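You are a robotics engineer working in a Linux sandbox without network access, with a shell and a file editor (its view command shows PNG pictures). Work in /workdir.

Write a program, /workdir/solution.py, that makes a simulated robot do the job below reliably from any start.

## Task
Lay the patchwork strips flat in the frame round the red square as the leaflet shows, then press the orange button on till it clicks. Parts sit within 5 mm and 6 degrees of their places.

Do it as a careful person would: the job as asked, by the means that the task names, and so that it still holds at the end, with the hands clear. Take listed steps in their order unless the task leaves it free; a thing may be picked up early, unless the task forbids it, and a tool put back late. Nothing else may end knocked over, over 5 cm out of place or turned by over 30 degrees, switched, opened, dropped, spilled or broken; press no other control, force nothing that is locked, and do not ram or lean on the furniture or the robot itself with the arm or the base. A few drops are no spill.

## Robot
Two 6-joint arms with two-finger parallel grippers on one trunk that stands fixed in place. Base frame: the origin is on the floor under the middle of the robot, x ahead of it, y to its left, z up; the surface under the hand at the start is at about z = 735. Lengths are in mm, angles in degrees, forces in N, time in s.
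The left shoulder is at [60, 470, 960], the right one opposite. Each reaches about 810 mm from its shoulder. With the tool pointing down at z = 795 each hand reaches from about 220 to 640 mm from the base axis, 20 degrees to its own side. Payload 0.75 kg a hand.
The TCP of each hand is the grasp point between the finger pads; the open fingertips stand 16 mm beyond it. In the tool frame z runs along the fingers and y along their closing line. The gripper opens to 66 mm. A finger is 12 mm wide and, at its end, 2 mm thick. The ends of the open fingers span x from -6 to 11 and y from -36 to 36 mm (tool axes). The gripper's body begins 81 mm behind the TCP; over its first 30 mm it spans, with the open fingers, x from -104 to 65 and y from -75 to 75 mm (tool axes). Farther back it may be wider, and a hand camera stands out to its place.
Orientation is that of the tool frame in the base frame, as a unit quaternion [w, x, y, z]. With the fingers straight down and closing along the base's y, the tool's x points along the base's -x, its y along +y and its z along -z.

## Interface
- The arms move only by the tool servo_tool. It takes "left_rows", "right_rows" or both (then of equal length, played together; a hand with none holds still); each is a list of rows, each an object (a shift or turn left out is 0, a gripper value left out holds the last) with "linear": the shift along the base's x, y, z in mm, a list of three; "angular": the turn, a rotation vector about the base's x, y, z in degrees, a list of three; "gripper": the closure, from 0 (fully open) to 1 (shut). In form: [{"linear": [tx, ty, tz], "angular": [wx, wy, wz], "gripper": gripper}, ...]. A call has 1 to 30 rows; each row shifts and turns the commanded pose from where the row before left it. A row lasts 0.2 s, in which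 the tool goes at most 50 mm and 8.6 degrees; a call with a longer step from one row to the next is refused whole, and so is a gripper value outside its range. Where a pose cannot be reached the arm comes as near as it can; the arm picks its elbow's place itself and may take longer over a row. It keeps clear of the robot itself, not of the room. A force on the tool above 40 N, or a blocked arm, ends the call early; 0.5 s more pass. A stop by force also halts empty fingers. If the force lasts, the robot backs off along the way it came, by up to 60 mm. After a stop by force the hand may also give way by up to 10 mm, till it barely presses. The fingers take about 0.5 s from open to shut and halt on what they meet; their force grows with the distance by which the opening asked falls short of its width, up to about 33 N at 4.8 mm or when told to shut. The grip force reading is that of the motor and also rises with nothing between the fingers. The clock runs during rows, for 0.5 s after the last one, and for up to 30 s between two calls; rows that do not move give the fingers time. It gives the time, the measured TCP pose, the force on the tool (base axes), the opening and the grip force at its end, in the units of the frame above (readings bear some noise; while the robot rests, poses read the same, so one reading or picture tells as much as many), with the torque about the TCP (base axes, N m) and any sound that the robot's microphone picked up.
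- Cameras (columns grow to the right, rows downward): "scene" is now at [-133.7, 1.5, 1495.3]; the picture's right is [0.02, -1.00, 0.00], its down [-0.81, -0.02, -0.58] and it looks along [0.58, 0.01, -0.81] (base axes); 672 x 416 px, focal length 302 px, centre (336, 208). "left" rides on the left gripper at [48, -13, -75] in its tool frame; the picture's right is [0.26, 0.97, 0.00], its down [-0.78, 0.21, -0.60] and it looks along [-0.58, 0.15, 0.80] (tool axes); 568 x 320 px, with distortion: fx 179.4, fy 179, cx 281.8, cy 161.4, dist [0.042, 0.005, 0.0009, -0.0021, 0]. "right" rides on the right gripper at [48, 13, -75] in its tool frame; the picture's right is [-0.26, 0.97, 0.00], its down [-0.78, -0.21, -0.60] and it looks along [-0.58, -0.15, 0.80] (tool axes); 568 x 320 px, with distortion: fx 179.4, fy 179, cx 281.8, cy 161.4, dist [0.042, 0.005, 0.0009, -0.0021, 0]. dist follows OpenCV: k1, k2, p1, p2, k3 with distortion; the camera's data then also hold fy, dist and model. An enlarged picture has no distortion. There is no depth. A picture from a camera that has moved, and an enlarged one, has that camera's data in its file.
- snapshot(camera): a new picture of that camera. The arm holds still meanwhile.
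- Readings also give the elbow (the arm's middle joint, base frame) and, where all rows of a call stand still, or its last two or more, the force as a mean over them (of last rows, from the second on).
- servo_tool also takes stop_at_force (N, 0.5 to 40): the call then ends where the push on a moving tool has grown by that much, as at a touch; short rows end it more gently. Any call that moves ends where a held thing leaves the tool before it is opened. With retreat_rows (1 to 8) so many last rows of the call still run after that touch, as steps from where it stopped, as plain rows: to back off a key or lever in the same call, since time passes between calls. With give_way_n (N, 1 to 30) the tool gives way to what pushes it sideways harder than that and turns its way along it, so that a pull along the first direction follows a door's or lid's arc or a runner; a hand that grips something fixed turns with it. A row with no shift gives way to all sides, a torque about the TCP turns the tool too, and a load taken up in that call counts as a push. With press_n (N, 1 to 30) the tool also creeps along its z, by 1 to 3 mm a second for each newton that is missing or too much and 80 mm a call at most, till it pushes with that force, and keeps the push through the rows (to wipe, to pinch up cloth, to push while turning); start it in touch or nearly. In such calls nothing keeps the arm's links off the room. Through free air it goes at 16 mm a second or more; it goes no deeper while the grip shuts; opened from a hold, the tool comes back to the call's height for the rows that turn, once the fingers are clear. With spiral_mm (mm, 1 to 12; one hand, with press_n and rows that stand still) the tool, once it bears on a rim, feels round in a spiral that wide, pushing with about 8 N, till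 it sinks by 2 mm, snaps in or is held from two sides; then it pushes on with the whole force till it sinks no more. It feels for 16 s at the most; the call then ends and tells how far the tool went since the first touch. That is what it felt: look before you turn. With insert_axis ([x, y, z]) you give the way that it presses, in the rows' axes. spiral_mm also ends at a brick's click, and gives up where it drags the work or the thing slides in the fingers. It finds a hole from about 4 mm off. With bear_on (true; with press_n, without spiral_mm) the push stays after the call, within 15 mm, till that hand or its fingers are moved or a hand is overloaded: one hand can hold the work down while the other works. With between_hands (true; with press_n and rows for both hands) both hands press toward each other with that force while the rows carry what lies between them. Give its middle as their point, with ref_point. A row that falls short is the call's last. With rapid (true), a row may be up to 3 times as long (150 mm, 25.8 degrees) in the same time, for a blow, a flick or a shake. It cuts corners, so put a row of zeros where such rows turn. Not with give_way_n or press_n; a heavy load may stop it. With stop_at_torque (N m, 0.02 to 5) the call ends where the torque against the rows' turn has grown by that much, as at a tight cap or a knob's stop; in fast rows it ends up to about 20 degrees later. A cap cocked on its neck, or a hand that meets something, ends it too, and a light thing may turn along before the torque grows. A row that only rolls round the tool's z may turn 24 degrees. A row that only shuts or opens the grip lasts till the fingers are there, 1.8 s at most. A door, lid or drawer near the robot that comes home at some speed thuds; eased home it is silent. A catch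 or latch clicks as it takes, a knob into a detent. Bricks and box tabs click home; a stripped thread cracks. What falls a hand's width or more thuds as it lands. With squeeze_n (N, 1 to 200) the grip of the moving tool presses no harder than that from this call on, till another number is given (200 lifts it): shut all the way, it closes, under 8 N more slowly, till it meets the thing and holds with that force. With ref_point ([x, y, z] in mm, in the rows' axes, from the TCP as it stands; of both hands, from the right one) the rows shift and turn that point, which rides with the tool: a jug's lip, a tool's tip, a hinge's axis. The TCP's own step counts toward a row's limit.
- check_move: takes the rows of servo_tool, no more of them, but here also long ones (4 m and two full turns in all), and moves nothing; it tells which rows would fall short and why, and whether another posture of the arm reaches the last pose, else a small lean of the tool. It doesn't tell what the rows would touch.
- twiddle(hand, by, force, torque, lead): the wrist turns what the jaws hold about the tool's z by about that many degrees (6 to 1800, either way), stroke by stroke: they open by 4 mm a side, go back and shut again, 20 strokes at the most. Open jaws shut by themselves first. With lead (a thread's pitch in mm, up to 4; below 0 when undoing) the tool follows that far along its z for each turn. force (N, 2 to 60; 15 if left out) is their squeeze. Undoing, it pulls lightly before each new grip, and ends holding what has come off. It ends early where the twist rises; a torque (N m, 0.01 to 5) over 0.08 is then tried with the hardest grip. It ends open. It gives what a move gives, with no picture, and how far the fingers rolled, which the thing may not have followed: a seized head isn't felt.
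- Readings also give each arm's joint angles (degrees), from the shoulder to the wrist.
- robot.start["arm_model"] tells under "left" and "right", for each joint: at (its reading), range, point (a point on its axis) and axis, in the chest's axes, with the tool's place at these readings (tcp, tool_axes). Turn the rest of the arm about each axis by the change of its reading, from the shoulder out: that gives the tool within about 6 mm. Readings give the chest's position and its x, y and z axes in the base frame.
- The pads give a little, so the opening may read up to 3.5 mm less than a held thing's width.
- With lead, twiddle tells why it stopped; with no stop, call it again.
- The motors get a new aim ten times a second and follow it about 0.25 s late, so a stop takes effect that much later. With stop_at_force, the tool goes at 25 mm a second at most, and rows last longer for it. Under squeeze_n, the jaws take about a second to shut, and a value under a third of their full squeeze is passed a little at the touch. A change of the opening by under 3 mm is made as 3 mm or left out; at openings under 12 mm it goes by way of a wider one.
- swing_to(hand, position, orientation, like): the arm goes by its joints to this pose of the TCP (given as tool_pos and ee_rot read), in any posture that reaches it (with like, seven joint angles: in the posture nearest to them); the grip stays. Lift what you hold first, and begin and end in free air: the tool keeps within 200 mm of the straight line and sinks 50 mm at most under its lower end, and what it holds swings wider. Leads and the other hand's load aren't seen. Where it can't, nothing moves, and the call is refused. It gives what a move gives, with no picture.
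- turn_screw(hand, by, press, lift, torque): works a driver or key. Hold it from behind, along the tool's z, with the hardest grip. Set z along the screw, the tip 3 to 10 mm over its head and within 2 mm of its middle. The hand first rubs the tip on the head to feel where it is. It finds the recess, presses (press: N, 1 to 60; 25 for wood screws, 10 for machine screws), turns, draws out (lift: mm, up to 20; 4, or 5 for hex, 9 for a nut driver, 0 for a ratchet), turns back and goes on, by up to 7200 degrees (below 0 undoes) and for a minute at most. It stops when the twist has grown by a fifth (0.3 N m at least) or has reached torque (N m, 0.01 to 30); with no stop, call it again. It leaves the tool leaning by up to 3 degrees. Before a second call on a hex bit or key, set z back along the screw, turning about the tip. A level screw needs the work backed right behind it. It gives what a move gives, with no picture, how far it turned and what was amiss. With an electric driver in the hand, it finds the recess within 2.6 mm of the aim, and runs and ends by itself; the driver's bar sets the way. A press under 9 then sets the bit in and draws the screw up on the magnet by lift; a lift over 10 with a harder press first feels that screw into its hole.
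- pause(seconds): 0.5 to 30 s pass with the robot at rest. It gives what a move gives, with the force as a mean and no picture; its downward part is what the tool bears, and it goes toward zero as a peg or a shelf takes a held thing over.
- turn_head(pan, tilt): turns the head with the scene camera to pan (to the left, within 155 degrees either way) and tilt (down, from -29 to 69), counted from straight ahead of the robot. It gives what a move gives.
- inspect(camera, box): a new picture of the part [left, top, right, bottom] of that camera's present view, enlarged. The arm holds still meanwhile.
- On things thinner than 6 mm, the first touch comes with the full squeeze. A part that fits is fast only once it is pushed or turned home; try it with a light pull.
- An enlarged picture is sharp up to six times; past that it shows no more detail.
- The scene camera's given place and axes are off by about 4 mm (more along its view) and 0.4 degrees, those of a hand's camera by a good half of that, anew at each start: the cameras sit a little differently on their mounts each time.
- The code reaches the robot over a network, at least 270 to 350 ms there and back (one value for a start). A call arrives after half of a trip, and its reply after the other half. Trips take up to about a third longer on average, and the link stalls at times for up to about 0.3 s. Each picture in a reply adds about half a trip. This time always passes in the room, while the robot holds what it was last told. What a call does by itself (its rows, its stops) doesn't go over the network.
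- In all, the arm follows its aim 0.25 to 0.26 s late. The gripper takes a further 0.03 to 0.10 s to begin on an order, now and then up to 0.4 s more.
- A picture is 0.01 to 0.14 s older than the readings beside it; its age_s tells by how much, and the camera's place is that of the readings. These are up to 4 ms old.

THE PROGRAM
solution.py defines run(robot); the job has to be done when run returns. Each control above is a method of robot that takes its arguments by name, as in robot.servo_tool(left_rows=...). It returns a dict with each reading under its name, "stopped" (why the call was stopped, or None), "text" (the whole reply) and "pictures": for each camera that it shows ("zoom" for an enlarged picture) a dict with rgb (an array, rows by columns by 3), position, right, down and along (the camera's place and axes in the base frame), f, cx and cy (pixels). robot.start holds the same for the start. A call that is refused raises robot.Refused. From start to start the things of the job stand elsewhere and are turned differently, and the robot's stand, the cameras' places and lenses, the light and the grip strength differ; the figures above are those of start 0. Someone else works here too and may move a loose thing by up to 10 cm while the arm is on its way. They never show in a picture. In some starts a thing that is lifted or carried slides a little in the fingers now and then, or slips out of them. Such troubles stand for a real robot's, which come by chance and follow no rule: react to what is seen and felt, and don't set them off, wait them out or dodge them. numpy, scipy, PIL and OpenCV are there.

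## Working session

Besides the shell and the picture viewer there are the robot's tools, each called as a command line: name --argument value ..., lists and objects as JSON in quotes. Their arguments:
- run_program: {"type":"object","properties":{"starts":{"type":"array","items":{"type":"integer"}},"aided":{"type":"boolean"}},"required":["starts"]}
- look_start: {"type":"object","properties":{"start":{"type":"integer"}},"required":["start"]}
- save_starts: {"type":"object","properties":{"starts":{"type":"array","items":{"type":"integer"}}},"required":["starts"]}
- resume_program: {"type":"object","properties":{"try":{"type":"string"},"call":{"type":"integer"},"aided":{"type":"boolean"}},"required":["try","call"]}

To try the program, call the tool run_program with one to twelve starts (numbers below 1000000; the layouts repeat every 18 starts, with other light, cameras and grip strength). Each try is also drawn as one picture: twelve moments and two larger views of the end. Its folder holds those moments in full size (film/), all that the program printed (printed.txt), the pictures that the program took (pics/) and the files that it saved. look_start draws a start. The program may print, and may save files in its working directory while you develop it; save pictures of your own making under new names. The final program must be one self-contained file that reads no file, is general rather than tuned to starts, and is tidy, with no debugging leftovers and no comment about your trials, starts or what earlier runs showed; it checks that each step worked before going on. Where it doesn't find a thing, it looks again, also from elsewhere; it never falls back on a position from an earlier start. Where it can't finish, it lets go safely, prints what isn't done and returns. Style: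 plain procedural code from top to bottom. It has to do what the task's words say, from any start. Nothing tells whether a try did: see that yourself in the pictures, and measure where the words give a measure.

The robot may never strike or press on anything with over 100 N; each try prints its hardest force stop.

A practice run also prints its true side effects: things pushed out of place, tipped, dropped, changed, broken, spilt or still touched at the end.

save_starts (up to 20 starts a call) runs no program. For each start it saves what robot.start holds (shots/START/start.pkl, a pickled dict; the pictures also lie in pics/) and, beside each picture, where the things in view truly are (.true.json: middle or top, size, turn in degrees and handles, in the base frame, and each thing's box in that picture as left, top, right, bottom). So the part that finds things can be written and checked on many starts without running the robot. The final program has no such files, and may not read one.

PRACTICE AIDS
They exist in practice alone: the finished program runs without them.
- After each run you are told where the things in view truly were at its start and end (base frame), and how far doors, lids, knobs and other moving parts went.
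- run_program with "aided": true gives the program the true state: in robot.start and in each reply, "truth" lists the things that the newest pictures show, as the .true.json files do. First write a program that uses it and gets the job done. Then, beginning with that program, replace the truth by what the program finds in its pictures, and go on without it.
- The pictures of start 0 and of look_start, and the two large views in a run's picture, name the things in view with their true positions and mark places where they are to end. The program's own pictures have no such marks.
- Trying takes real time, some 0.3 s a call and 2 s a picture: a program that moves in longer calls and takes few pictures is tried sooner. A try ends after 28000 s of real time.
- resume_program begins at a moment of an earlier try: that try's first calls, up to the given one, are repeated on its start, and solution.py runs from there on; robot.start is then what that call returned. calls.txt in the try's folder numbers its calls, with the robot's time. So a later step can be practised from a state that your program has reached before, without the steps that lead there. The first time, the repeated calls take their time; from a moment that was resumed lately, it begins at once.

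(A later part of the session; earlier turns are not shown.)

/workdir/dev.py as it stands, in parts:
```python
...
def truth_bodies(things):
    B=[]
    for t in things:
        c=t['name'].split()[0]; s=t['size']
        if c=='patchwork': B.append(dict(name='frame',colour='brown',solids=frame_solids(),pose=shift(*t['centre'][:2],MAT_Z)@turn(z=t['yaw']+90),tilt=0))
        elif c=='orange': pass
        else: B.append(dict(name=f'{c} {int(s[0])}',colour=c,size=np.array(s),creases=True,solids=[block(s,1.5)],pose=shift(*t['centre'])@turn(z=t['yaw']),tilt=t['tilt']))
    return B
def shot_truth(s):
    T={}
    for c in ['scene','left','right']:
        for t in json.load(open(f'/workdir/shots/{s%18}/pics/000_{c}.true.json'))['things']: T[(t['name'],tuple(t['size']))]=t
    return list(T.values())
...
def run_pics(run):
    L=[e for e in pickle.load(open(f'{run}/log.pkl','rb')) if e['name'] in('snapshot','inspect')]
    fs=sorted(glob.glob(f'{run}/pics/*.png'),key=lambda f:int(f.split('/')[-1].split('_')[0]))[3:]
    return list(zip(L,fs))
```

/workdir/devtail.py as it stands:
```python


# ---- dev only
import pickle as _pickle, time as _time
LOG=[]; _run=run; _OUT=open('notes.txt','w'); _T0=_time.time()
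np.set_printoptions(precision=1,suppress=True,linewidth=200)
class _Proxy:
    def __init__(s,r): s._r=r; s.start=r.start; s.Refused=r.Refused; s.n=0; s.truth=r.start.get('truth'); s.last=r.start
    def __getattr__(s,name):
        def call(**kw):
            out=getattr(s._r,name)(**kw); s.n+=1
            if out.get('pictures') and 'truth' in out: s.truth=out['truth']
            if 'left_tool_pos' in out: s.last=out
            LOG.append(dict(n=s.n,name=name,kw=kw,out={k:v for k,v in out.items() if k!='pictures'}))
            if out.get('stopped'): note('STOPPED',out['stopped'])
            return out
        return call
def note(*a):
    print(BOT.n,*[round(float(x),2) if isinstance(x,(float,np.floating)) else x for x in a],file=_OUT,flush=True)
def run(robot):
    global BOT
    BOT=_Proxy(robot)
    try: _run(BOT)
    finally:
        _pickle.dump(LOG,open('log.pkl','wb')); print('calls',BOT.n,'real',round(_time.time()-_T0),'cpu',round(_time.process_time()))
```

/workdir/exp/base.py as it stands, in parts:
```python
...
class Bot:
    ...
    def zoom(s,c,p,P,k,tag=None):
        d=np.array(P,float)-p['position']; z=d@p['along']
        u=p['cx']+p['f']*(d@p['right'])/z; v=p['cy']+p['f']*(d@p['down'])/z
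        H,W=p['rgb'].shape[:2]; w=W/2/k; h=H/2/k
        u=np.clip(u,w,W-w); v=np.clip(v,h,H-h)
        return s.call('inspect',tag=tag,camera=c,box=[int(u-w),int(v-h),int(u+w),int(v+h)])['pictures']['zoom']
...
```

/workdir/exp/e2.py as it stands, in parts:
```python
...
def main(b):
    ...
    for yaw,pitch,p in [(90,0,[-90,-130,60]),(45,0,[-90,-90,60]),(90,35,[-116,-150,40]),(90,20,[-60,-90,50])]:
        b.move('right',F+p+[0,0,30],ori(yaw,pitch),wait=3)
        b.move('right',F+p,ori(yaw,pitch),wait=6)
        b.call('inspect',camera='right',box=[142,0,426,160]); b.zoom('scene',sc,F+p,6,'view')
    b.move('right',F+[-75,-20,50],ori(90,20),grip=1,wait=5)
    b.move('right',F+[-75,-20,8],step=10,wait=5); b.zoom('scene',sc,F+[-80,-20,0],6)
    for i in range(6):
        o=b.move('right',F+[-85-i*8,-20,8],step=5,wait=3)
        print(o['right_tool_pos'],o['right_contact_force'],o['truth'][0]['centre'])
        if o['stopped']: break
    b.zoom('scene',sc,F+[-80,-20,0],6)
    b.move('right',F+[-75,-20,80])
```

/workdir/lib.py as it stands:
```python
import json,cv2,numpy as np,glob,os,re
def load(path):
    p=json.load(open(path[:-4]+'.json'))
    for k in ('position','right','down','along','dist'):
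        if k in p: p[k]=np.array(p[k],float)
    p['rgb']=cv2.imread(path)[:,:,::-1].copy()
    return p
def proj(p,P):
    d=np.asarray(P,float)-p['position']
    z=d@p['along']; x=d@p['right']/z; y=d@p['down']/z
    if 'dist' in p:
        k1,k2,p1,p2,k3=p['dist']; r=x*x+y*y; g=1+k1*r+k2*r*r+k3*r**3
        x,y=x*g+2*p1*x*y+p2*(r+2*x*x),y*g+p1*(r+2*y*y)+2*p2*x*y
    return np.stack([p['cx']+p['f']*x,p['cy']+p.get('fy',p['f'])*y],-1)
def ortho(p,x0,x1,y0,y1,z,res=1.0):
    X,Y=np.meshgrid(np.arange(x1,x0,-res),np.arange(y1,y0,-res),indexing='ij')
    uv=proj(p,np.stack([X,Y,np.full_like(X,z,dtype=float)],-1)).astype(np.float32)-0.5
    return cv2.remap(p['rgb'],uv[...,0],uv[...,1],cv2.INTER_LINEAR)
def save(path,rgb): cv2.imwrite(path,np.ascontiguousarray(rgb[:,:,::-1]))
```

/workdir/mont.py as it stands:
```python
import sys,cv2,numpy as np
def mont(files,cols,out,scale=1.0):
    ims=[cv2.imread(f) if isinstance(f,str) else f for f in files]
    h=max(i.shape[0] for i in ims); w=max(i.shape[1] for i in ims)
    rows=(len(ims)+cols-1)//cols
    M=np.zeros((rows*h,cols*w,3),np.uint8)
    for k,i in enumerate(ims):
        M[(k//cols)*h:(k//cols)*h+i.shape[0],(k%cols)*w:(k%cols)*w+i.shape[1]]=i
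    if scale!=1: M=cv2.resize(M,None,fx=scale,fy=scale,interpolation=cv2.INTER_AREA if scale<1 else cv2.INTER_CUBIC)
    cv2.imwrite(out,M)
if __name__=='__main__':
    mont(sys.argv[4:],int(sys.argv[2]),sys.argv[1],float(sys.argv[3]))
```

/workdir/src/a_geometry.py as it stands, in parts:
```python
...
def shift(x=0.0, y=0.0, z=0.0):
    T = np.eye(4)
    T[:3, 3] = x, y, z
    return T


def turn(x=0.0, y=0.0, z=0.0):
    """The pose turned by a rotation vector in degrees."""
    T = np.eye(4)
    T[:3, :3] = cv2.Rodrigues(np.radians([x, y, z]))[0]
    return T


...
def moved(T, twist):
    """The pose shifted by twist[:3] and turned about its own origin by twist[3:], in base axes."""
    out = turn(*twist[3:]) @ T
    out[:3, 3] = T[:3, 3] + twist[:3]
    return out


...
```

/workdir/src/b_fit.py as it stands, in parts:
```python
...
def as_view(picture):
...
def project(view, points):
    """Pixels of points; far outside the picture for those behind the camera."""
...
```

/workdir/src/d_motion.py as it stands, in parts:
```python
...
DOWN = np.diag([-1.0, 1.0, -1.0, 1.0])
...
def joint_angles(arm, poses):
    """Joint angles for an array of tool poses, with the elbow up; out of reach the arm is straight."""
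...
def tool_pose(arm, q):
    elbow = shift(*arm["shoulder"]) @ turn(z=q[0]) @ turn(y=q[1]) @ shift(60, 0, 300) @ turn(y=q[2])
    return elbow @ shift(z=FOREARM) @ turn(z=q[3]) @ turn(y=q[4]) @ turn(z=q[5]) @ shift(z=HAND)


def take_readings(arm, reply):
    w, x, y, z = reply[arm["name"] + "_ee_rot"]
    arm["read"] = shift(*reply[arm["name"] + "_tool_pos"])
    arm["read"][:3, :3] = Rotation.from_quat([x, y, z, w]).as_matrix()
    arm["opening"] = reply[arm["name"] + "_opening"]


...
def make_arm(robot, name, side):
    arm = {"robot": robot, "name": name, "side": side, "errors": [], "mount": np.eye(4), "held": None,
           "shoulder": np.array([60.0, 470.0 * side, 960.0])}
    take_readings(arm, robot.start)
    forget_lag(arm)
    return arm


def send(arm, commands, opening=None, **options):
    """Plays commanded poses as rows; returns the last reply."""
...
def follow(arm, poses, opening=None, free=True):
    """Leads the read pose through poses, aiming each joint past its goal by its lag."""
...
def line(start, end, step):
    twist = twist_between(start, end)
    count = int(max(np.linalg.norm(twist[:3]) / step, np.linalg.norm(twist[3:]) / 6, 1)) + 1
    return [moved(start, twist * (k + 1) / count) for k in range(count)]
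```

run_program --starts '[0,3]'

```text
start 0: the program ran to its end; ended at 175 s after 61 calls; force stops 0; side effects: none; picture: runs/008_start0/film.png
truly, at the start (base frame, mm): patchwork frame middle [510.0, -10.0, 755.0], turned -90.0 degrees; red centre square middle [357.0, -85.0, 749.0], turned 89.0 degrees; yellow patchwork strip middle [349.0, -11.0, 749.0], turned -87.0 degrees; pink patchwork strip middle [303.0, -164.0, 749.0], turned 90.0 degrees; teal patchwork strip middle [623.0, 420.0, 749.0], turned -1.0 degrees; blue patchwork strip middle [658.0, 303.0, 749.0], turned 104.0 degrees; cream patchwork strip middle [312.0, -267.0, 749.0], turned -88.0 degrees; yellow patchwork strip middle [557.0, 375.0, 749.0], turned 99.0 degrees; green patchwork strip middle [508.0, -446.0, 749.0], turned 122.0 degrees; purple patchwork strip middle [513.0, -220.0, 749.0], turned -88.0 degrees; pink patchwork strip middle [430.0, 431.0, 749.0], turned -93.0 degrees; white patchwork strip middle [358.0, -230.0, 749.0], turned -90.0 degrees; blue patchwork strip middle [612.0, 324.0, 749.0], turned -90.0 degrees; teal patchwork strip middle [546.0, 220.0, 749.0], turned -90.0 degrees; yellow patchwork strip middle [425.0, -420.0, 749.0], turned 80.0 degrees; cream patchwork strip middle [487.0, 304.0, 749.0], turned -89.0 degrees
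truly, at the end (base frame, mm): patchwork frame middle [510.0, -10.0, 755.0], turned -90.0 degrees; red centre square middle [357.0, -85.0, 749.0], turned 89.0 degrees; yellow patchwork strip middle [349.0, -11.0, 749.0], turned -87.0 degrees; pink patchwork strip middle [303.0, -164.0, 749.0], turned 90.0 degrees; teal patchwork strip middle [623.0, 420.0, 749.0], turned -1.0 degrees; blue patchwork strip middle [658.0, 303.0, 749.0], turned 104.0 degrees; cream patchwork strip middle [312.0, -267.0, 749.0], turned -88.0 degrees; yellow patchwork strip middle [557.0, 375.0, 749.0], turned 99.0 degrees; green patchwork strip middle [508.0, -446.0, 749.0], turned 122.0 degrees; purple patchwork strip middle [513.0, -220.0, 749.0], turned -88.0 degrees; pink patchwork strip middle [430.0, 431.0, 749.0], turned -93.0 degrees; white patchwork strip middle [358.0, -230.0, 749.0], turned -90.0 degrees; blue patchwork strip middle [612.0, 324.0, 749.0], turned -90.0 degrees; teal patchwork strip middle [546.0, 220.0, 749.0], turned -90.0 degrees; yellow patchwork strip middle [425.0, -420.0, 749.0], turned 80.0 degrees; cream patchwork strip middle [487.0, 304.0, 749.0], turned -89.0 degrees
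calls 61 real 79 cpu 1

start 3: the program ran to its end; ended at 178 s after 61 calls; force stops 0; side effects: none; picture: runs/008_start3/film.png
truly, at the start (base frame, mm): patchwork frame middle [510.0, -10.0, 755.0], turned -90.0 degrees; red centre square middle [343.0, -70.0, 749.0], turned -78.0 degrees; yellow patchwork strip middle [420.0, 203.0, 749.0], turned 0.0 degrees; pink patchwork strip middle [501.0, -317.0, 749.0], turned 164.0 degrees; teal patchwork strip middle [301.0, 387.0, 749.0], turned -104.0 degrees; blue patchwork strip middle [620.0, 155.0, 749.0], turned -135.0 degrees; cream patchwork strip middle [337.0, -471.0, 747.0], turned 63.0 degrees; yellow patchwork strip middle [440.0, 440.0, 748.0], turned -102.0 degrees; green patchwork strip middle [397.0, -412.0, 749.0], turned 93.0 degrees; purple patchwork strip middle [495.0, -203.0, 749.0], turned -93.0 degrees; pink patchwork strip middle [344.0, 149.0, 749.0], turned 102.0 degrees; white patchwork strip middle [341.0, -206.0, 749.0], turned -58.0 degrees; blue patchwork strip middle [612.0, 324.0, 749.0], turned -90.0 degrees; teal patchwork strip middle [546.0, 220.0, 749.0], turned -90.0 degrees; yellow patchwork strip middle [359.0, -322.0, 749.0], turned -180.0 degrees; cream patchwork strip middle [487.0, 304.0, 749.0], turned -89.0 degrees
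truly, at the end (base frame, mm): patchwork frame middle [510.0, -10.0, 755.0], turned -90.0 degrees; red centre square middle [343.0, -70.0, 749.0], turned -78.0 degrees; yellow patchwork strip middle [420.0, 203.0, 749.0], turned 0.0 degrees; pink patchwork strip middle [501.0, -317.0, 749.0], turned 164.0 degrees; teal patchwork strip middle [301.0, 387.0, 749.0], turned -104.0 degrees; blue patchwork strip middle [620.0, 155.0, 749.0], turned -135.0 degrees; cream patchwork strip middle [337.0, -471.0, 747.0], turned 63.0 degrees; yellow patchwork strip middle [440.0, 440.0, 748.0], turned -102.0 degrees; green patchwork strip middle [397.0, -412.0, 749.0], turned 93.0 degrees; purple patchwork strip middle [495.0, -203.0, 749.0], turned -93.0 degrees; pink patchwork strip middle [344.0, 149.0, 749.0], turned 102.0 degrees; white patchwork strip middle [341.0, -206.0, 749.0], turned -58.0 degrees; blue patchwork strip middle [612.0, 324.0, 749.0], turned -90.0 degrees; teal patchwork strip middle [546.0, 220.0, 749.0], turned -90.0 degrees; yellow patchwork strip middle [359.0, -322.0, 749.0], turned -180.0 degrees; cream patchwork strip middle [487.0, 304.0, 749.0], turned -89.0 degrees
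calls 61 real 79 cpu 1
```

```bash
cd /workdir && cat runs/008*/notes.txt
```

```text
4 far [-2.8 -4.  -5. ] 0.9 [-0.7  0.9  3.8] 0.8 [0.1 1.8 0.6] 0.3
7 down [ 0.9 -0.7 -0.6] 0.2 [ 1.2 -1.8 -0.6] 0.3 [2.3 0.7 1.4] 0.5
10 side [-1.3 -0.2 -0.6] 0.4 [0.3 0.9 0.5] 0.3 [-1.  -0.5 -0.6] 0.3
11 creep [ 1.   0.3  0.9 -0.3 -0.3  0.2] [[30, 16, -83, -40, 61, 63], [13, 89, 47, 4, 26, 3]]
14 far [-1.4  1.3 -0.8] 1.6 [-0.7 -1.1 -4.7] 0.5 [-0.6  0.6  0.1] 0.3
17 down [ 0.2 -0.5  2.9] 0.2 [-0.7  1.   1.2] 0.3 [-1.3  0.2 -0.8] 0.2
20 side [-1.4 -0.6 -1.9] 0.4 [ 0.5 -0.5  2.9] 0.2 [-1.2 -0.3 -1.4] 0.3
21 creep [ 1.1  0.9  1.4  0.1 -0.2 -0. ] [[41, -36, -10, -140, -103, 95], [13, 109, 41, 4, 16, 9]]
24 far [1.9 4.2 6.3] 1.3 [-1.8 -1.6 -1.9] 0.4 [-1.4 -2.7 -3.3] 0.6
27 down [-0.8 -2.2 -1.7] 0.2 [-1.7 -0.8 -0.6] 0.4 [-0.6 -0.6 -0.3] 0.2
30 side [ 0.5 -0.3  0.1] 0.2 [0.9 0.4 0.6] 0.3 [-1.6 -0.5 -1.1] 0.2
31 creep [ 1.8  0.5  1.7  0.2 -0.2  0. ] [[34, 21, -67, -151, -22, 161], [11, 104, 60, 6, 14, 15]]
34 far [ 0.9 -2.7  3.2] 0.8 [-1.   0.4 -2.3] 0.7 [1.3 0.1 0.9] 0.4
37 down [-1.4 -0.7  1.8] 0.2 [3.3 1.2 2.5] 0.3 [ 0.6  0.3 -0.3] 0.5
40 side [-0.  -0.2 -0.1] 0.2 [ 0.6 -0.2  0.1] 0.2 [-0.   0.3  0. ] 0.3
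41 creep [-0.6 -0.6  0.2  0.1  0.1  0. ] [[89, 20, 49, -154, -238, 174], [7, 85, 27, 12, 19, 8]]
44 far [-0.6  0.3 -9.6] 0.2 [-2.   0.1 -4.3] 0.6 [ 1.6  1.6 -0.1] 0.2
47 down [-0.1  1.1  3.5] 0.3 [-0.9  0.9  1.2] 0.2 [-1.3  1.2 -1.3] 0.3
50 side [-1.1  0.1 -0.2] 0.2 [ 0.   0.1 -0.6] 0.3 [ 0.9  0.1 -0.3] 0.3
51 creep [-0.3  0.4  1.2 -0.2  0.1 -0. ] [[56, -49, -31, -137, -69, 108], [22, 116, 25, 7, 13, 13]]
54 far [2.3 0.9 7.7] 0.9 [-1.  -0.9 -3.4] 0.9 [-0.1 -0.9  2.5] 0.3
57 down [-1.6  0.3  2.6] 0.5 [-0.6 -0.7 -1.4] 0.2 [-0.5 -0.2 -1.2] 0.3
60 side [-2.8 -1.7 -1.3] 0.5 [-1.  -0.6 -1. ] 0.5 [ 0.2  0.2 -0.3] 0.5
61 creep [ 0.6  0.1  0.6  0.1 -0.2 -0.1] [[86, 35, -2, -102, -224, 127], [13, 88, 41, 32, 24, 38]]
4 far [-2.  -3.1 -2.6] 0.6 [-0.7  0.1 -0.5] 0.2 [-0.4  0.2 -0.1] 0.1
7 down [-0.6 -0.4 -0.5] 0.2 [-0.1 -0.6 -0.4] 0.2 [-0.1  0.2  0.1] 0.4
10 side [-0.7  0.2  0. ] 0.2 [ 0.2 -0.2 -0.2] 0.2 [-1.   0.8  0. ] 0.1
11 creep [ 0.1  0.   0.4  0.1 -0.1  0. ] [[12, 19, -94, -21, 38, 52], [10, 122, 48, 17, 16, 24]]
14 far [-1.   1.2  0.3] 1.5 [ 0.8 -1.5 -1.6] 0.4 [0.1 0.4 0.2] 0.4
17 down [-1.8 -1.2 -1.5] 0.4 [-0.2 -0.6  0.5] 0.3 [-0.3 -0.4 -2.1] 0.3
20 side [2.3 0.2 2.2] 0.2 [ 0.4 -0.   1.1] 0.1 [-0.3 -0.7 -0.4] 0.2
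21 creep [ 0.5  0.1  0.6  0.1 -0.2 -0. ] [[55, -38, -4, -146, -111, 123], [18, 129, 38, 4, 10, 27]]
24 far [-0.6  2.1  5.3] 1.3 [ 0.1 -1.1 -1.7] 0.3 [ 0.7 -0.4  0. ] 0.2
27 down [-1.7 -0.5  0.3] 0.2 [ 0.5  0.1 -0.9] 0.2 [1.4 1.8 1.2] 0.4
30 side [ 0.1  0.5 -0.2] 0.1 [-0.6  0.6  0.4] 0.2 [-0.7 -0.3 -1.8] 0.4
31 creep [ 0.1  0.   0.9  0.1  0.  -0.1] [[38, 38, -73, -152, -9, 159], [16, 105, 27, 8, 11, 21]]
34 far [ 1.2 -0.3  3.9] 1.1 [ 0.9 -0.5  0.5] 0.2 [-1.  -0.9 -1.1] 0.2
37 down [-1.9 -0.3 -0.6] 0.2 [-1.7 -1.3 -1.4] 0.6 [ 0.4 -0.1  1.9] 0.3
40 side [-0.9 -1.1 -0.4] 0.3 [ 0.4  0.6 -0.2] 0.4 [ 0.2 -0.5  0.1] 0.2
41 creep [ 1.1  0.9  0.8 -0.  -0.2  0.1] [[74, 31, 22, -137, -229, 162], [17, 99, 30, 4, 9, 3]]
44 far [-0.6  2.1 -6.6] 0.4 [-0.2  0.1 -3. ] 0.3 [ 0.4 -0.5 -2.5] 0.4
47 down [-0.8 -0.5 -0.8] 0.1 [ 0.3  0.8 -0.5] 0.3 [ 0.3  0.3 -0.2] 0.1
50 side [ 0.  -0.3 -0.2] 0.3 [0.1 1.1 0. ] 0.2 [0.2 0.1 0.2] 0.1
51 creep [-0.6  0.6  0.2  0.   0.   0. ] [[53, -46, -23, -141, -86, 142], [18, 125, 33, 11, 4, 9]]
54 far [0.5 1.4 7.2] 0.6 [-0.9 -1.2 -1.9] 0.6 [ 0.7 -1.4  0.5] 0.4
57 down [-2.  -2.   0.8] 0.2 [-0.4 -1.  -1.2] 0.3 [0.4 0.3 1.3] 0.3
60 side [0.1 0.9 0.4] 0.3 [ 0.5 -0.1  0.4] 0.2 [0.3 0.6 0.1] 0.2
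61 creep [ 0.6 -0.1  0.3  0.1 -0.1 -0.2] [[74, 52, 0, -110, -234, 147], [20, 93, 31, 16, 6, 18]]
```

```bash
cd /workdir && cat > t7.py <<'E'
from dev import *
import types
def replay(run,h='right'):
    L=pickle.load(open(run+'/log.pkl','rb')); s=int(run.split('start')[1])
    st=pickle.load(open(f'shots/{s}/start.pkl','rb'))
    a=make_arm(types.SimpleNamespace(start=st),h,-1); out=[]
    for e in L:
        q0=joint_angles(a,a['read']); C=[]
        for r in e['kw'].get(h+'_rows',[]): a['command']=moved(a['command'],np.r_[r['linear'],r['angular']]); C.append(a['command'])
        take_readings(a,e['out'])
        out.append((e['n'],q0,joint_angles(a,np.array(C or [a['command']]*2)),joint_angles(a,a['read']),e['out']))
    return out
if __name__=='__main__':
  for n,q0,C,q1,o in replay(sys.argv[1])[1:32]:
    print('%2d'%n,' | '.join('%5.2f %5.2f %6.2f'%(C[-2][j]-q1[j],C[-1][j]-q1[j],q1[j]-q0[j]) for j in (0,1,2,3,4)),o['clock'],len(C))
  print(o['text']); print(o['right_tool_pos'],o['right_ee_rot'],o['right_joint angles'],q1)
E
python3 t7.py runs/008_start0
```

```text
 2  0.09  0.27  -3.91 |  1.16 -0.04   7.86 | -0.34 -0.79  31.39 | -0.89 -0.69 -41.53 |  0.16  0.36 -61.49 6.8 11
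 3  0.16 -0.02   0.55 | -0.66  0.54  -0.63 | -1.63 -1.19  -0.38 |  0.43  0.64  -2.02 |  0.73  0.53   0.19 8.8 6
 4  0.02  0.08  -0.24 |  1.10  0.19   0.64 | -1.34 -0.70  -0.69 | -0.47 -0.61   1.96 |  0.74  0.47   0.15 10.9 6
 5  0.30  0.37  -0.30 |  1.04  0.15   3.25 | -0.21 -0.78   1.05 | -1.02 -0.98  -5.91 |  0.34  0.62  -3.02 13.5 9
 6  0.46  0.43   0.07 | -0.73  0.15  -0.05 | -0.47 -1.06   0.34 |  0.15  0.27  -1.75 |  1.07  0.81  -0.05 15.7 6
 7  0.46  0.37   0.14 | -0.66  0.11   0.03 | -1.25 -0.70  -0.46 |  0.61  0.57   0.16 |  1.07  0.74   0.17 17.7 6
 8  0.16  0.26  -0.04 |  1.05  0.17   0.32 | -1.28 -0.80  -0.49 | -0.38 -0.71   2.23 |  0.82  0.49   0.38 19.7 6
 9  0.15  0.27  -0.03 |  0.23  0.15   0.01 | -0.46 -0.74  -0.06 | -0.23 -0.04  -0.96 |  0.39  0.70  -0.33 21.8 6
10  0.19  0.32  -0.06 | -0.17  0.19  -0.04 | -0.37 -0.85   0.11 | -0.81 -0.94   0.97 |  0.84  0.56   0.19 23.8 6
11  0.27  0.27   0.05 |  0.16  0.16   0.03 | -0.66 -0.66  -0.19 | -0.55 -0.55  -0.39 |  0.32  0.32   0.24 32.6 2
12  0.30  0.43 -25.59 |  0.30 -0.59   5.04 | -0.17  0.30 -22.15 | -1.31 -1.27  48.63 | -0.88 -1.14  38.41 36.0 13
13  0.65  0.53   0.02 | -1.78 -0.99  -0.26 |  0.53  0.09   1.29 | -1.34 -1.29  -0.83 | -1.16 -0.90  -1.99 38.0 6
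14  0.61  0.45   0.14 | -1.83 -0.80  -0.44 | -0.07  0.29  -0.28 | -1.51 -1.45   0.14 | -1.07 -1.26   0.50 40.0 6
15  0.43  0.56  -0.12 |  0.65 -0.39   1.92 |  0.54  0.21   1.51 | -1.49 -1.42  -0.09 | -1.43 -1.32  -3.77 42.6 9
16  0.50  0.35   0.21 |  0.88 -0.27   0.06 | -0.12 -0.07   0.28 | -1.54 -1.46   0.00 | -1.15 -1.01  -0.45 44.7 6
17  0.23  0.36  -0.06 |  0.85 -0.36   0.19 | -0.51 -0.18   0.11 | -1.56 -1.48  -0.01 | -0.73 -0.84  -0.07 46.7 6
18  0.47  0.32   0.20 |  0.69 -0.55   0.33 | -0.64 -0.20  -0.35 | -1.30 -1.21  -0.29 | -0.76 -0.96   0.35 48.7 6
19  0.31  0.44  -0.14 | -1.36 -0.14  -0.43 | -0.48  0.02  -0.29 | -1.25 -1.31   0.16 | -1.00 -1.22   0.27 50.7 6
20  0.56  0.45   0.01 |  0.71 -0.39   0.38 |  0.23 -0.25   0.28 | -1.45 -1.53   0.25 | -1.16 -0.98  -0.30 52.7 6
21  0.40  0.40   0.05 | -0.34 -0.34  -0.05 | -0.03 -0.03  -0.23 | -1.55 -1.55   0.01 | -1.03 -1.03   0.04 61.5 2
22  0.19  0.07  18.82 | -0.87  0.22 -15.63 |  0.64  0.23  20.99 | -1.12 -1.08  -6.94 | -0.92 -0.76 -20.98 64.2 9
23  0.19  0.31  -0.55 |  1.29  0.27   0.45 |  0.02 -0.40   0.94 | -1.71 -1.75   0.98 | -0.17 -0.32  -0.17 66.2 6
24  0.46  0.42  -0.01 |  1.13  0.05   0.28 | -0.91 -0.53  -0.18 | -1.69 -1.65  -0.44 | -0.13 -0.43   0.34 68.2 6
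25  0.54  0.44   0.05 |  1.21  0.18   2.87 | -0.17 -0.74   1.27 | -1.62 -1.53  -0.87 | -0.54 -0.22  -4.46 70.6 8
26  0.43  0.30   0.20 |  1.01  0.27  -0.08 | -1.29 -0.80  -0.17 | -1.74 -1.68   0.14 | -0.08 -0.37   0.35 72.6 6
27  0.17  0.29   0.00 |  1.32  0.27  -0.01 | -1.49 -0.92   0.01 | -1.41 -1.32  -0.36 | -0.37 -0.11  -0.30 74.7 6
28  0.28  0.41  -0.24 |  1.20  0.14   0.11 | -1.18 -0.56  -0.33 | -1.47 -1.54   0.35 | -0.26 -0.48   0.40 76.7 6
29  0.53  0.42   0.01 | -0.83  0.23  -0.10 | -0.06 -0.65   0.14 | -1.63 -1.59   0.02 | -0.28 -0.12  -0.44 78.7 6
30  0.41  0.28   0.16 |  1.27  0.23   0.01 | -0.38 -0.97   0.32 | -1.56 -1.49  -0.14 | -0.02 -0.14   0.09 80.7 6
31  0.40  0.40  -0.12 |  0.30  0.30  -0.07 | -0.70 -0.70  -0.26 | -1.57 -1.57   0.08 | -0.20 -0.20   0.07 89.5 2
32  0.80  0.92 -21.45 | -0.78  0.27 -12.65 |  0.71  0.11  11.00 | -1.34 -1.41  17.09 | -1.73 -1.87  11.82 92.5 11
clock: 92.5
left_tool_pos: [218.9, 489.3, 1085.8]
left_ee_rot: [0.003, -0.002, 1.0, -0.01]
left_contact_force: [0.0, 0.2, -0.4]
left_moment: [0.02, 0.0, 0.01]
left_opening: 65.9
left_gripper_force: 0.1
left_joint angles: [-8.3, -37.7, 0.0, 117.8, 1.1, 99.7, -8.0]
left_elbow: [-74.9, 450.1, 1233.7]
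right_tool_pos: [369.6, -337.1, 863.2]
right_ee_rot: [0.065, -0.553, 0.829, 0.05]
right_contact_force: [-6.1, -1.5, -0.9]
right_moment: [-0.04, -0.12, 0.01]
right_opening: 65.9
right_gripper_force: 0.2
right_joint angles: [18.8, 5.2, 0.0, 124.9, 10.6, 44.6, -55.9]
right_elbow: [142.0, -442.1, 1253.0]
right joints allow a turn about the tool's z of: [230.0, -120.0]
chest position: [-0.1, 0.0, 959.9]
chest axes: [[1.0, 0.0, 0.0], [0.0, 1.0, 0.0], [0.0, 0.0, 1.0]]
head pan, tilt: [1.1, 54.5]
[369.6, -337.1, 863.2] [0.065, -0.553, 0.829, 0.05] [18.8, 5.2, 0.0, 124.9, 10.6, 44.6, -55.9] [ 18.82   5.11 124.97  10.63  44.65 -55.82]
```

```bash
cd /workdir && cat > exp/e5.py <<'E'

def run(robot):
    np.set_printoptions(precision=2)
    L,R=make_arm(robot,'left',1),make_arm(robot,'right',-1)
    follow(L,line(L['read'],shift(220,490,1080)@DOWN,40))
    a=R
    T=shift(450,-100,860)@turn(z=80)@turn(y=-20)@DOWN
    follow(a,line(a['read'],T,40)); q0=joint_angles(a,a['read']); c0=joint_angles(a,a['command'])
    def show(t,r): note(t,(100*(joint_angles(a,a['read'])-q0)).round().astype(int),r['right_contact_force'])
    def rest(n):
        for i in range(n): r=robot.pause(seconds=0.5*2**i); take_readings(a,r); show('rest',r)
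    rest(5)
    for v in [0.2,0.4,0.6,0.8,1.0,None,0.6,None,0.2,0,-0.2,-0.4,None,0,None]:
        if v is None: rest(4)
        else: show(v,send(a,[tool_pose(a,c0+[0,0,v,0,0,0])]*3))
    for v in [0.5,1,1.25,1.5,2.0,None,1,None,0,-0.5,-1,None,0,None]:
        if v is None: rest(4)
        else: show(v,send(a,[tool_pose(a,c0+[0,v,0,0,0,0])]*3))
E
cat src/a_geometry.py src/d_motion.py exp/e5.py devtail.py > solution.py
```

```text
(no output)
```

run_program --starts '[0]'

```text
start 0: the program ran to its end; ended at 143 s after 60 calls; force stops 0; side effects: none; picture: runs/009_start0/film.png
truly, at the start (base frame, mm): patchwork frame middle [510.0, -10.0, 755.0], turned -90.0 degrees; red centre square middle [357.0, -85.0, 749.0], turned 89.0 degrees; yellow patchwork strip middle [349.0, -11.0, 749.0], turned -87.0 degrees; pink patchwork strip middle [303.0, -164.0, 749.0], turned 90.0 degrees; teal patchwork strip middle [623.0, 420.0, 749.0], turned -1.0 degrees; blue patchwork strip middle [658.0, 303.0, 749.0], turned 104.0 degrees; cream patchwork strip middle [312.0, -267.0, 749.0], turned -88.0 degrees; yellow patchwork strip middle [557.0, 375.0, 749.0], turned 99.0 degrees; green patchwork strip middle [508.0, -446.0, 749.0], turned 122.0 degrees; purple patchwork strip middle [513.0, -220.0, 749.0], turned -88.0 degrees; pink patchwork strip middle [430.0, 431.0, 749.0], turned -93.0 degrees; white patchwork strip middle [358.0, -230.0, 749.0], turned -90.0 degrees; blue patchwork strip middle [612.0, 324.0, 749.0], turned -90.0 degrees; teal patchwork strip middle [546.0, 220.0, 749.0], turned -90.0 degrees; yellow patchwork strip middle [425.0, -420.0, 749.0], turned 80.0 degrees; cream patchwork strip middle [487.0, 304.0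, 749.0], turned -89.0 degrees
truly, at the end (base frame, mm): patchwork frame middle [510.0, -10.0, 755.0], turned -90.0 degrees; red centre square middle [357.0, -85.0, 749.0], turned 89.0 degrees; yellow patchwork strip middle [349.0, -11.0, 749.0], turned -87.0 degrees; pink patchwork strip middle [303.0, -164.0, 749.0], turned 90.0 degrees; teal patchwork strip middle [623.0, 420.0, 749.0], turned -1.0 degrees; blue patchwork strip middle [658.0, 303.0, 749.0], turned 104.0 degrees; cream patchwork strip middle [312.0, -267.0, 749.0], turned -88.0 degrees; yellow patchwork strip middle [557.0, 375.0, 749.0], turned 99.0 degrees; green patchwork strip middle [508.0, -446.0, 749.0], turned 122.0 degrees; purple patchwork strip middle [513.0, -220.0, 749.0], turned -88.0 degrees; pink patchwork strip middle [430.0, 431.0, 749.0], turned -93.0 degrees; white patchwork strip middle [358.0, -230.0, 749.0], turned -90.0 degrees; blue patchwork strip middle [612.0, 324.0, 749.0], turned -90.0 degrees; teal patchwork strip middle [546.0, 220.0, 749.0], turned -90.0 degrees; yellow patchwork strip middle [425.0, -420.0, 749.0], turned 80.0 degrees; cream patchwork strip middle [487.0, 304.0, 749.0], turned -89.0 degrees
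calls 60 real 53 cpu 1
```

```bash
cd /workdir && cat runs/009*/notes.txt | tr -s ' '
```

```text
3 rest [ -1 -7 15 20 -18 -7] [5.6, 3.6, 0.3]
4 rest [ 0 -9 21 20 -22 -6] [4.7, 3.1, -0.4]
5 rest [ 1 -15 33 22 -28 -9] [3.6, 2.8, -0.3]
6 rest [ 6 -19 36 6 -29 -3] [3.4, 1.8, -1.2]
7 rest [ 11 -27 40 7 -38 0] [2.0, 1.4, -1.0]
8 0.2 [ 6 -27 73 13 -58 -6] [6.8, 6.7, 0.6]
9 0.4 [ 8 -31 90 10 -48 -12] [2.6, 2.1, -1.1]
10 0.6 [ 8 -35 97 11 -51 -13] [4.3, 3.7, -0.5]
11 0.8 [ 15 -31 140 8 -66 12] [7.4, 5.6, 0.2]
12 1.0 [ 17 -32 149 3 -52 17] [2.3, 1.3, -1.8]
13 rest [ 18 -34 151 3 -52 18] [1.3, 1.7, -1.8]
14 rest [ 19 -37 153 3 -52 19] [1.8, 1.1, -0.8]
15 rest [ 20 -41 157 2 -52 20] [0.8, 1.2, -0.7]
16 rest [ 15 -45 157 17 -45 8] [1.2, 0.6, -0.8]
17 0.6 [ 15 -43 148 31 -35 -5] [-4.0, -2.2, -1.3]
18 rest [ 16 -48 152 34 -46 -6] [-3.4, -1.2, -1.2]
19 rest [ 15 -45 139 31 -36 -2] [-2.4, -1.5, -1.8]
20 rest [ 15 -47 133 32 -39 -3] [-1.3, -0.9, -1.7]
21 rest [ 15 -52 137 35 -50 -6] [1.4, 0.2, -1.2]
22 0.2 [ 15 -49 126 27 -64 -19] [0.8, 0.4, -0.2]
23 0 [ 15 -56 116 28 -70 -18] [-4.9, -4.4, -2.7]
24 -0.2 [ 18 -57 75 20 -42 -1] [-5.3, -3.9, -2.2]
25 -0.4 [ 17 -52 22 11 4 8] [-6.3, -5.3, -2.1]
26 rest [ 17 -61 34 18 -21 0] [-6.3, -4.3, -1.0]
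27 rest [ 14 -55 19 16 -11 1] [-4.2, -4.1, -2.1]
28 rest [ 12 -51 2 13 3 -4] [0.3, 0.2, -0.7]
29 rest [ 18 -57 3 -1 4 3] [0.0, -0.8, -0.6]
30 0 [ 17 -65 46 11 -53 -2] [3.8, 2.6, 0.9]
31 rest [ 12 -58 36 22 -33 -18] [3.6, 3.3, 0.1]
32 rest [ 12 -61 46 24 -40 -21] [2.3, 1.9, -1.1]
33 rest [ 17 -65 54 10 -47 -10] [2.5, 1.8, -0.4]
34 rest [ 11 -64 55 24 -37 -13] [1.8, 1.2, -0.2]
35 0.5 [ 10 -62 57 -4 -42 -9] [1.2, -0.6, 0.6]
36 1 [ 11 -58 55 -9 -36 11] [3.7, 1.5, 2.9]
37 1.25 [ 17 -54 60 3 -32 10] [-1.7, -0.4, 0.8]
38 1.5 [ 15 -36 67 22 -44 2] [2.2, 1.0, 3.7]
39 2.0 [ 20 5 77 22 -61 6] [2.7, 0.6, 2.9]
40 rest [ 16 5 90 40 -70 -12] [0.9, 0.0, 3.1]
41 rest [ 22 8 89 22 -65 4] [0.8, 0.4, 3.0]
42 rest [ 21 12 99 23 -67 1] [-0.5, -0.7, 2.3]
43 rest [ 26 19 106 23 -70 3] [-0.1, -1.4, 1.8]
44 1 [ 25 16 113 24 -74 1] [6.2, 3.8, 1.0]
45 rest [ 25 23 101 19 -56 -2] [4.9, 3.8, 0.1]
46 rest [ 26 20 109 20 -61 -3] [4.8, 2.5, 0.2]
47 rest [ 30 18 112 20 -64 1] [2.8, 2.2, -0.4]
48 rest [ 36 13 117 5 -67 15] [2.2, 2.1, -0.1]
49 0 [ 34 14 112 -2 -40 21] [-0.8, -0.7, -3.8]
50 -0.5 [ 33 0 107 -4 -20 10] [-1.7, -0.4, -5.6]
51 -1 [ 31 -45 104 17 -25 -22] [3.0, 3.0, -3.3]
52 rest [ 28 -44 88 14 -10 -20] [3.4, 2.4, -4.3]
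53 rest [ 25 -53 86 15 -9 -22] [4.0, 2.8, -3.1]
54 rest [ 28 -60 80 0 -11 -9] [3.5, 2.3, -2.8]
55 rest [ 21 -67 67 16 -9 -22] [3.8, 2.7, -2.4]
56 0 [ 21 -83 90 12 -70 12] [4.3, 3.3, -0.4]
57 rest [ 22 -83 93 12 -72 12] [4.2, 3.0, 0.9]
58 rest [ 21 -85 98 13 -76 11] [2.4, 1.4, -0.4]
59 rest [ 25 -83 92 -6 -64 26] [2.9, 1.5, -0.5]
60 rest [ 25 -85 97 -5 -66 25] [2.8, 0.9, -0.3]
```

```bash
cd /workdir
cat > t6.py <<'E'
from dev import *
ims=[]
for s,n in [(1,'white 140'),(3,'white 140'),(4,'white 140'),(9,'white 140'),(16,'white 140'),(17,'white 140'),(11,'cream 180'),(7,'cream 80'),(5,'yellow 100'),(7,'blue 140'),(10,'green 100'),(17,'pink 60')]:
    fs=sorted(glob.glob(f'runs/00{4 if s<9 else 7}_start{s}/pics/*zoom.png')); fs=fs[1:] if s<9 else fs[:3]
    V=[as_view(load(fs[k])) for k in (1,0,2)]; TB={b['name']:b for b in truth_bodies(shot_truth(s))}
    P=TB[n]['pose'][:3,3]; v=min(V,key=lambda v:abs(project(v,P)[0]-336))
    ims.append(cv2.resize(cv2.getRectSubPix(v['rgb'].astype(np.uint8),(170,120),tuple(project(v,P))),None,fx=2.4,fy=2.4,interpolation=cv2.INTER_CUBIC)[:,:,::-1])
mont(ims,4,'pics/m.png')
E
python3 t6.py
```

```text
(no output)
```

View /workdir/pics/m.png

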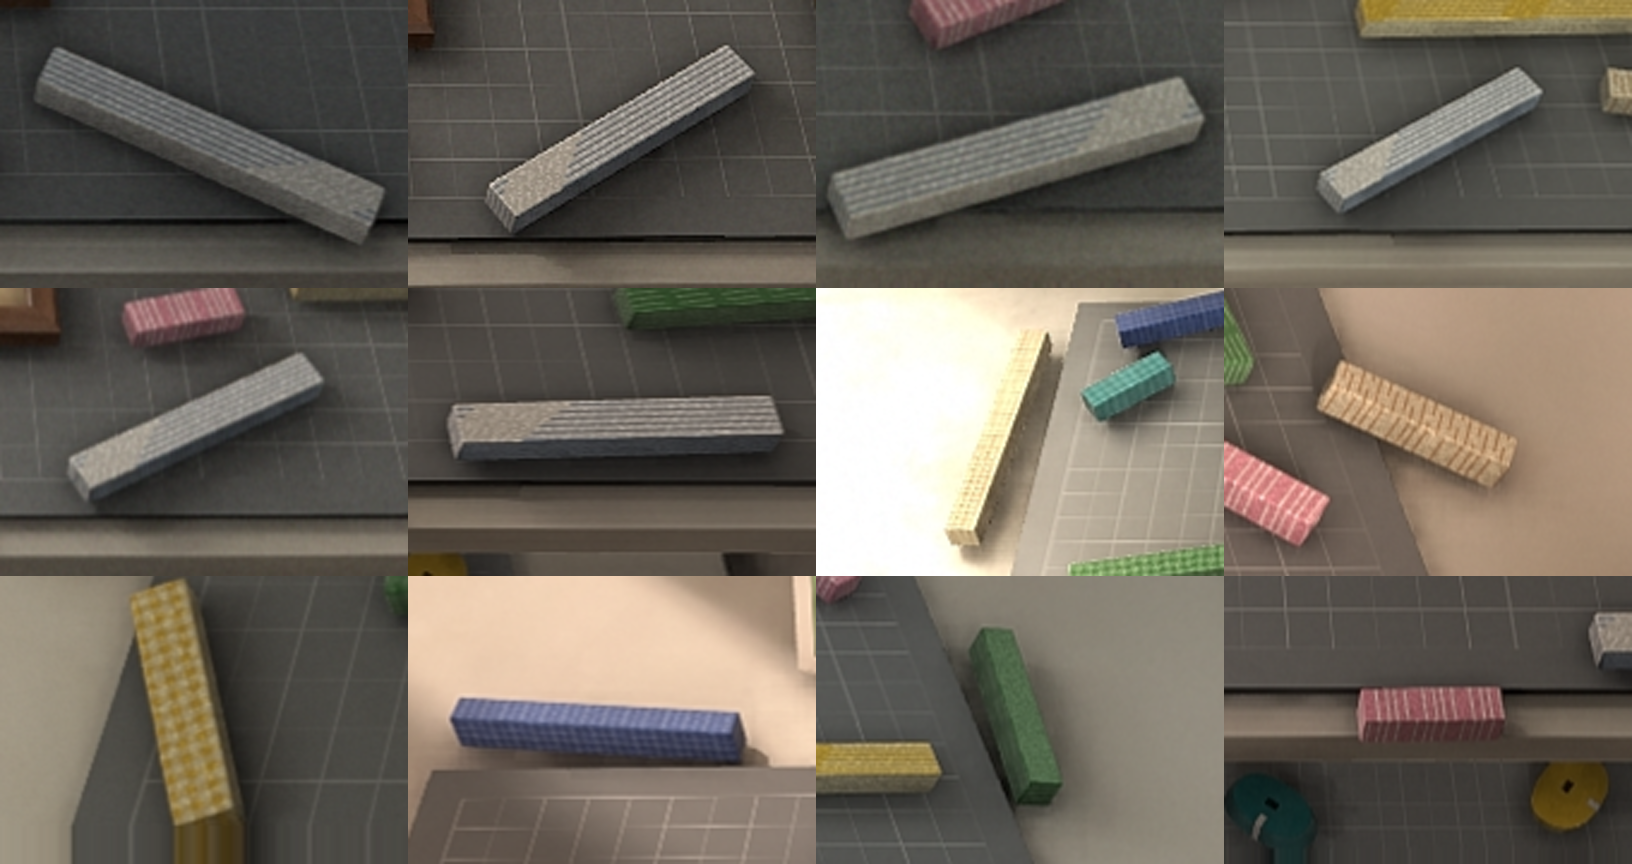

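```bash
cd /workdir && cat t4.py t3.py && cat exp/e3.py && python3 - <<'E'
import pickle
L=pickle.load(open('runs/007_start14/log.pkl','rb'))
for e in L:
    if e['name'] in('snapshot','inspect'): print(e['name'],list(e['out'].keys())); break
for e in L:
    if e['name'] in('snapshot',): print(e['name'],list(e['out'].keys())); print(str(e['out'].get('truth'))[:900]); break
E
```

```text
from dev import *
W=pickle.load(open('W.pkl','rb')); OUT={}
for s in [9,11,12,13,15,16,17]:
    R=run_pics(f'runs/007_start{s}')
    V=[as_view(load(f)) for e,f in R if e['tag']=='survey']; B=W[s]; F=B[0]
    g=np.nanmedian(tint(colours_at(V[1],apply(F['pose'],[[x,y,0] for x in range(-120,120,10) for y in (-135,135)]))),0)
    for v in V: v['grey']=g[:2]
    M=dict(name='mat',colour='grey',solids=[block([360,880,6],0,[0,0,-3],piece=30)],pose=F['pose']@shift(-35),tilt=0)
    f=fit_body(V,M,B,np.diag([5,5,.01,.01,.01,.5])); M['pose']=f['pose']; B.append(M)
    for b in B[1:-1]: b['solids']=[block(b['size']-[.4,.4,0],1.5)]
    print(s,(inverse(F['pose'])@M['pose'])[:2,3],f['support'])
    ims=[]
    for h in ('left','right'):
        l=[(e,as_view(load(f))) for e,f in R if e['kw']['camera']==h]
        e,v=l[0]; m=dict(v,pose=inverse(tool_T(e['last'],h))@v['pose'],rgb=np.mean([v['rgb'] for e,v in l],0))
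        S=finger_solids(e['last'][h+'_opening'])[:2]
        for q in S: q['edges']=q['edges'][q['edges'][:,0,2]>-5]
        f=fit_camera(m,[dict(name='f',colour='grey',pose=np.eye(4),solids=S)],[],np.diag([2.5,2.5,2.5,.01,.01,.01]))
        mount=f['view']['pose']; print(h,'mount',mount[:3,3]-m['pose'][:3,3],f['support'])
        for e,v in l:
            T=tool_T(e['last'],h); v['pose']=T@mount
            v['covers']=[dict(name='fingers',pose=T,solids=finger_solids(e['last'][h+'_opening'],1.5))]
            P=apply(M['pose'],[[x,y,0] for x in range(-170,170,8) for y in range(-430,430,8)])
            P=P[~hidden(v['pose'][:3,3],P,B+v['covers'])&(abs(apply(inverse(F['pose']),P))[:,:2].max(1)>120)]
            v['grey']=np.nanmedian(tint(colours_at(v,P)),0)[:2]
            t0=time.time()
            f=fit_camera(v,[b for b in B if not b['tilt']],B,np.diag([6,6,6,2.5,2.5,2.5]))
            f=fit_camera(f['view'],[b for b in B if not b['tilt']],B,np.diag([3,3,3,1,1,1]))
            Tt=f['view']['pose']@inverse(mount)
            q=kin.joints(e['last'],h); dq=kin.ik(h,Tt[:3,3],Tt[:3,:3])-kin.ik(h,T[:3,3],T[:3,:3])
            if s in(9,13): print('  ',q.round(),twist_between(T,Tt).round(1),dq.round(1),'%.2f %d'%(f['support'],f['count']),np.linalg.norm(f['spread'],axis=1).max().round(1))
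            OUT.setdefault(s,[]).append((h,T,Tt,f['spread'],f['support'],mount))
            ims.append(draw(f['view'],B+f['view']['covers'],1))
    if s==13: mont(ims[1:7]+ims[9:15],3,'pics/m.png')
pickle.dump(OUT,open('H.pkl','wb'))
from dev import *
from scipy.optimize import least_squares
D=[]
for run in sorted(glob.glob('runs/007_*'))+['runs/005_start2']:
    G={}
    for e,f in run_pics(run):
        h=e['kw']['camera']
        if h!='scene': G.setdefault((h,round(e['last'][h+'_opening']/5)),[]).append((e,f))
    for (h,o),l in G.items():
        V=[as_view(load(f)) for e,f in l]; e=l[0][0]
        im=np.mean([v['rgb'].mean(2) for v in V],0)
        v=V[0]; v['pose']=inverse(tool_T(e['last'],h))@v['pose']; v['rgb']=np.dstack([im]*3)
        D.append((h,e['last'][h+'_opening'],v))
        if len(D)<5: print(h,v['pose'][:3].ravel(),v['f'],v['centre'])
def pts(p,s,o):
    return np.array([[p[0],0,16],[p[1],0,16],[p[0],p[2],16],[p[1],p[2],16],[p[3],p[5],-20],[p[4],p[5],-20],[p[3],p[6],-20],[p[4],p[6],-20]])*[1,s,1]+[0,s*o/2,0]
E=[]
for h,o,v in D:
    im=v['rgb'][...,0]; up=cv2.resize(im,None,fx=3,fy=3,interpolation=cv2.INTER_CUBIC)
    ed=cv2.Canny(cv2.GaussianBlur(up,(0,0),2).clip(0,255).astype(np.uint8),20,35,L2gradient=True)
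    P=(np.argwhere(ed)[:,::-1]+.5)/3-.5
    l=[]
    for s in (-1,1):
        c=project(v,[0,s*(o/2+3),8]); q=P[(np.linalg.norm(P-c,axis=1)<30)]; l.append(q[::3])
    E.append(l)
def res(x):
    out=[]
    for i,(h,o,v) in enumerate(D):
        w=dict(v,pose=shift(*x[7+3*i:10+3*i])@v['pose'])
        for s,q in zip((-1,1),E[i]):
            eq=ConvexHull(project(w,pts(x,s,o))).equations
            out.append((q@eq[:,:2].T+eq[:,2]).max(1))
    return np.r_[np.concatenate(out),x[7:]*.15]
x=np.r_[-4,5,1.5,-12,22,3,16,np.zeros(3*len(D))]
for fs in (3,1,.4): r=least_squares(res,x,loss='cauchy',f_scale=fs,max_nfev=25); x=r.x
print(x[:7],np.median(abs(r.fun))); print(x[7:].reshape(-1,3).T)
ims=[]
for i in (0,1,2,3,18,19):
    h,o,v=D[i]; w=dict(v,pose=shift(*x[7+3*i:10+3*i])@v['pose'])
    ims.append(draw(w,[dict(name='g',pose=np.eye(4),solids=[convex(pts(x,s,o),shortest=1) for s in(-1,1)])],2)[140:560,200:860])
mont(ims,3,'pics/m.png')
def main(b):
    for h,s in SIDE.items(): b.move(h,[200,s*520,1100],DOWN)
    b.call('turn_head',pan=0,tilt=50)
    sc=b.snap('scene')
    for y in (390,0,-390): b.zoom('scene',sc,[480,y,745],2.6,'survey')
    T={t['name']:t for t in b.last['truth']}
    F=np.array(T['patchwork frame']['centre'])
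    b.zoom('scene',sc,F,5.2,'frame')
    rng=np.random.default_rng(int(b.last['clock']*1000))
    for h,s in SIDE.items():
        for p,yaw,pitch in [([400,330,880],45,0),([520,330,840],90,0),([480,250,830],150,0),([400,200,840],0,0),([400,300,830],-60,0),([360,100,840],30,10),([430,110,830],90,20),([560,200,830],30,20)]:
            b.move(h,[p[0],s*p[1],p[2]],ori(-s*yaw,pitch),wait=4)
            b.snap(h,'view')
        b.move(h,[200,s*520,1100],DOWN)
snapshot ['stopped', 'text', 'taken', 'truth']
snapshot ['stopped', 'text', 'taken', 'truth']
[{'name': 'patchwork frame', 'centre': [510.0, -10.0, 755.0], 'size': [232.0, 232.0, 29.0], 'yaw': -90.0, 'tilt': 0, 'foot_top_z': [741.0, 770.0]}, {'name': 'red centre square', 'centre': [333.0, -24.0, 749.0], 'size': [40.0, 40.0, 16.0], 'yaw': -175.0, 'tilt': 0, 'foot_top_z': [741.0, 757.0]}, {'name': 'yellow patchwork strip', 'centre': [473.0, 176.0, 749.0], 'size': [40.0, 20.0, 16.0], 'yaw': -48.0, 'tilt': 0, 'foot_top_z': [741.0, 757.0]}, {'name': 'pink patchwork strip', 'centre': [558.0, -425.0, 749.0], 'size': [60.0, 20.0, 16.0], 'yaw': 79.0, 'tilt': 0, 'foot_top_z': [741.0, 757.0]}, {'name': 'teal patchwork strip', 'centre': [563.0, 424.0, 749.0], 'size': [60.0, 20.0, 16.0], 'yaw': -101.0, 'tilt': 0, 'foot_top_z': [741.0, 757.0]}, {'name': 'blue patchwork strip', 'centre': [611.0, 165.0, 749.0], 'size': [80.0, 20.0, 16.0], 'yaw': -59.0, 'tilt': 0, 'foot_top_z': [741.0, 757.0]}, {
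```

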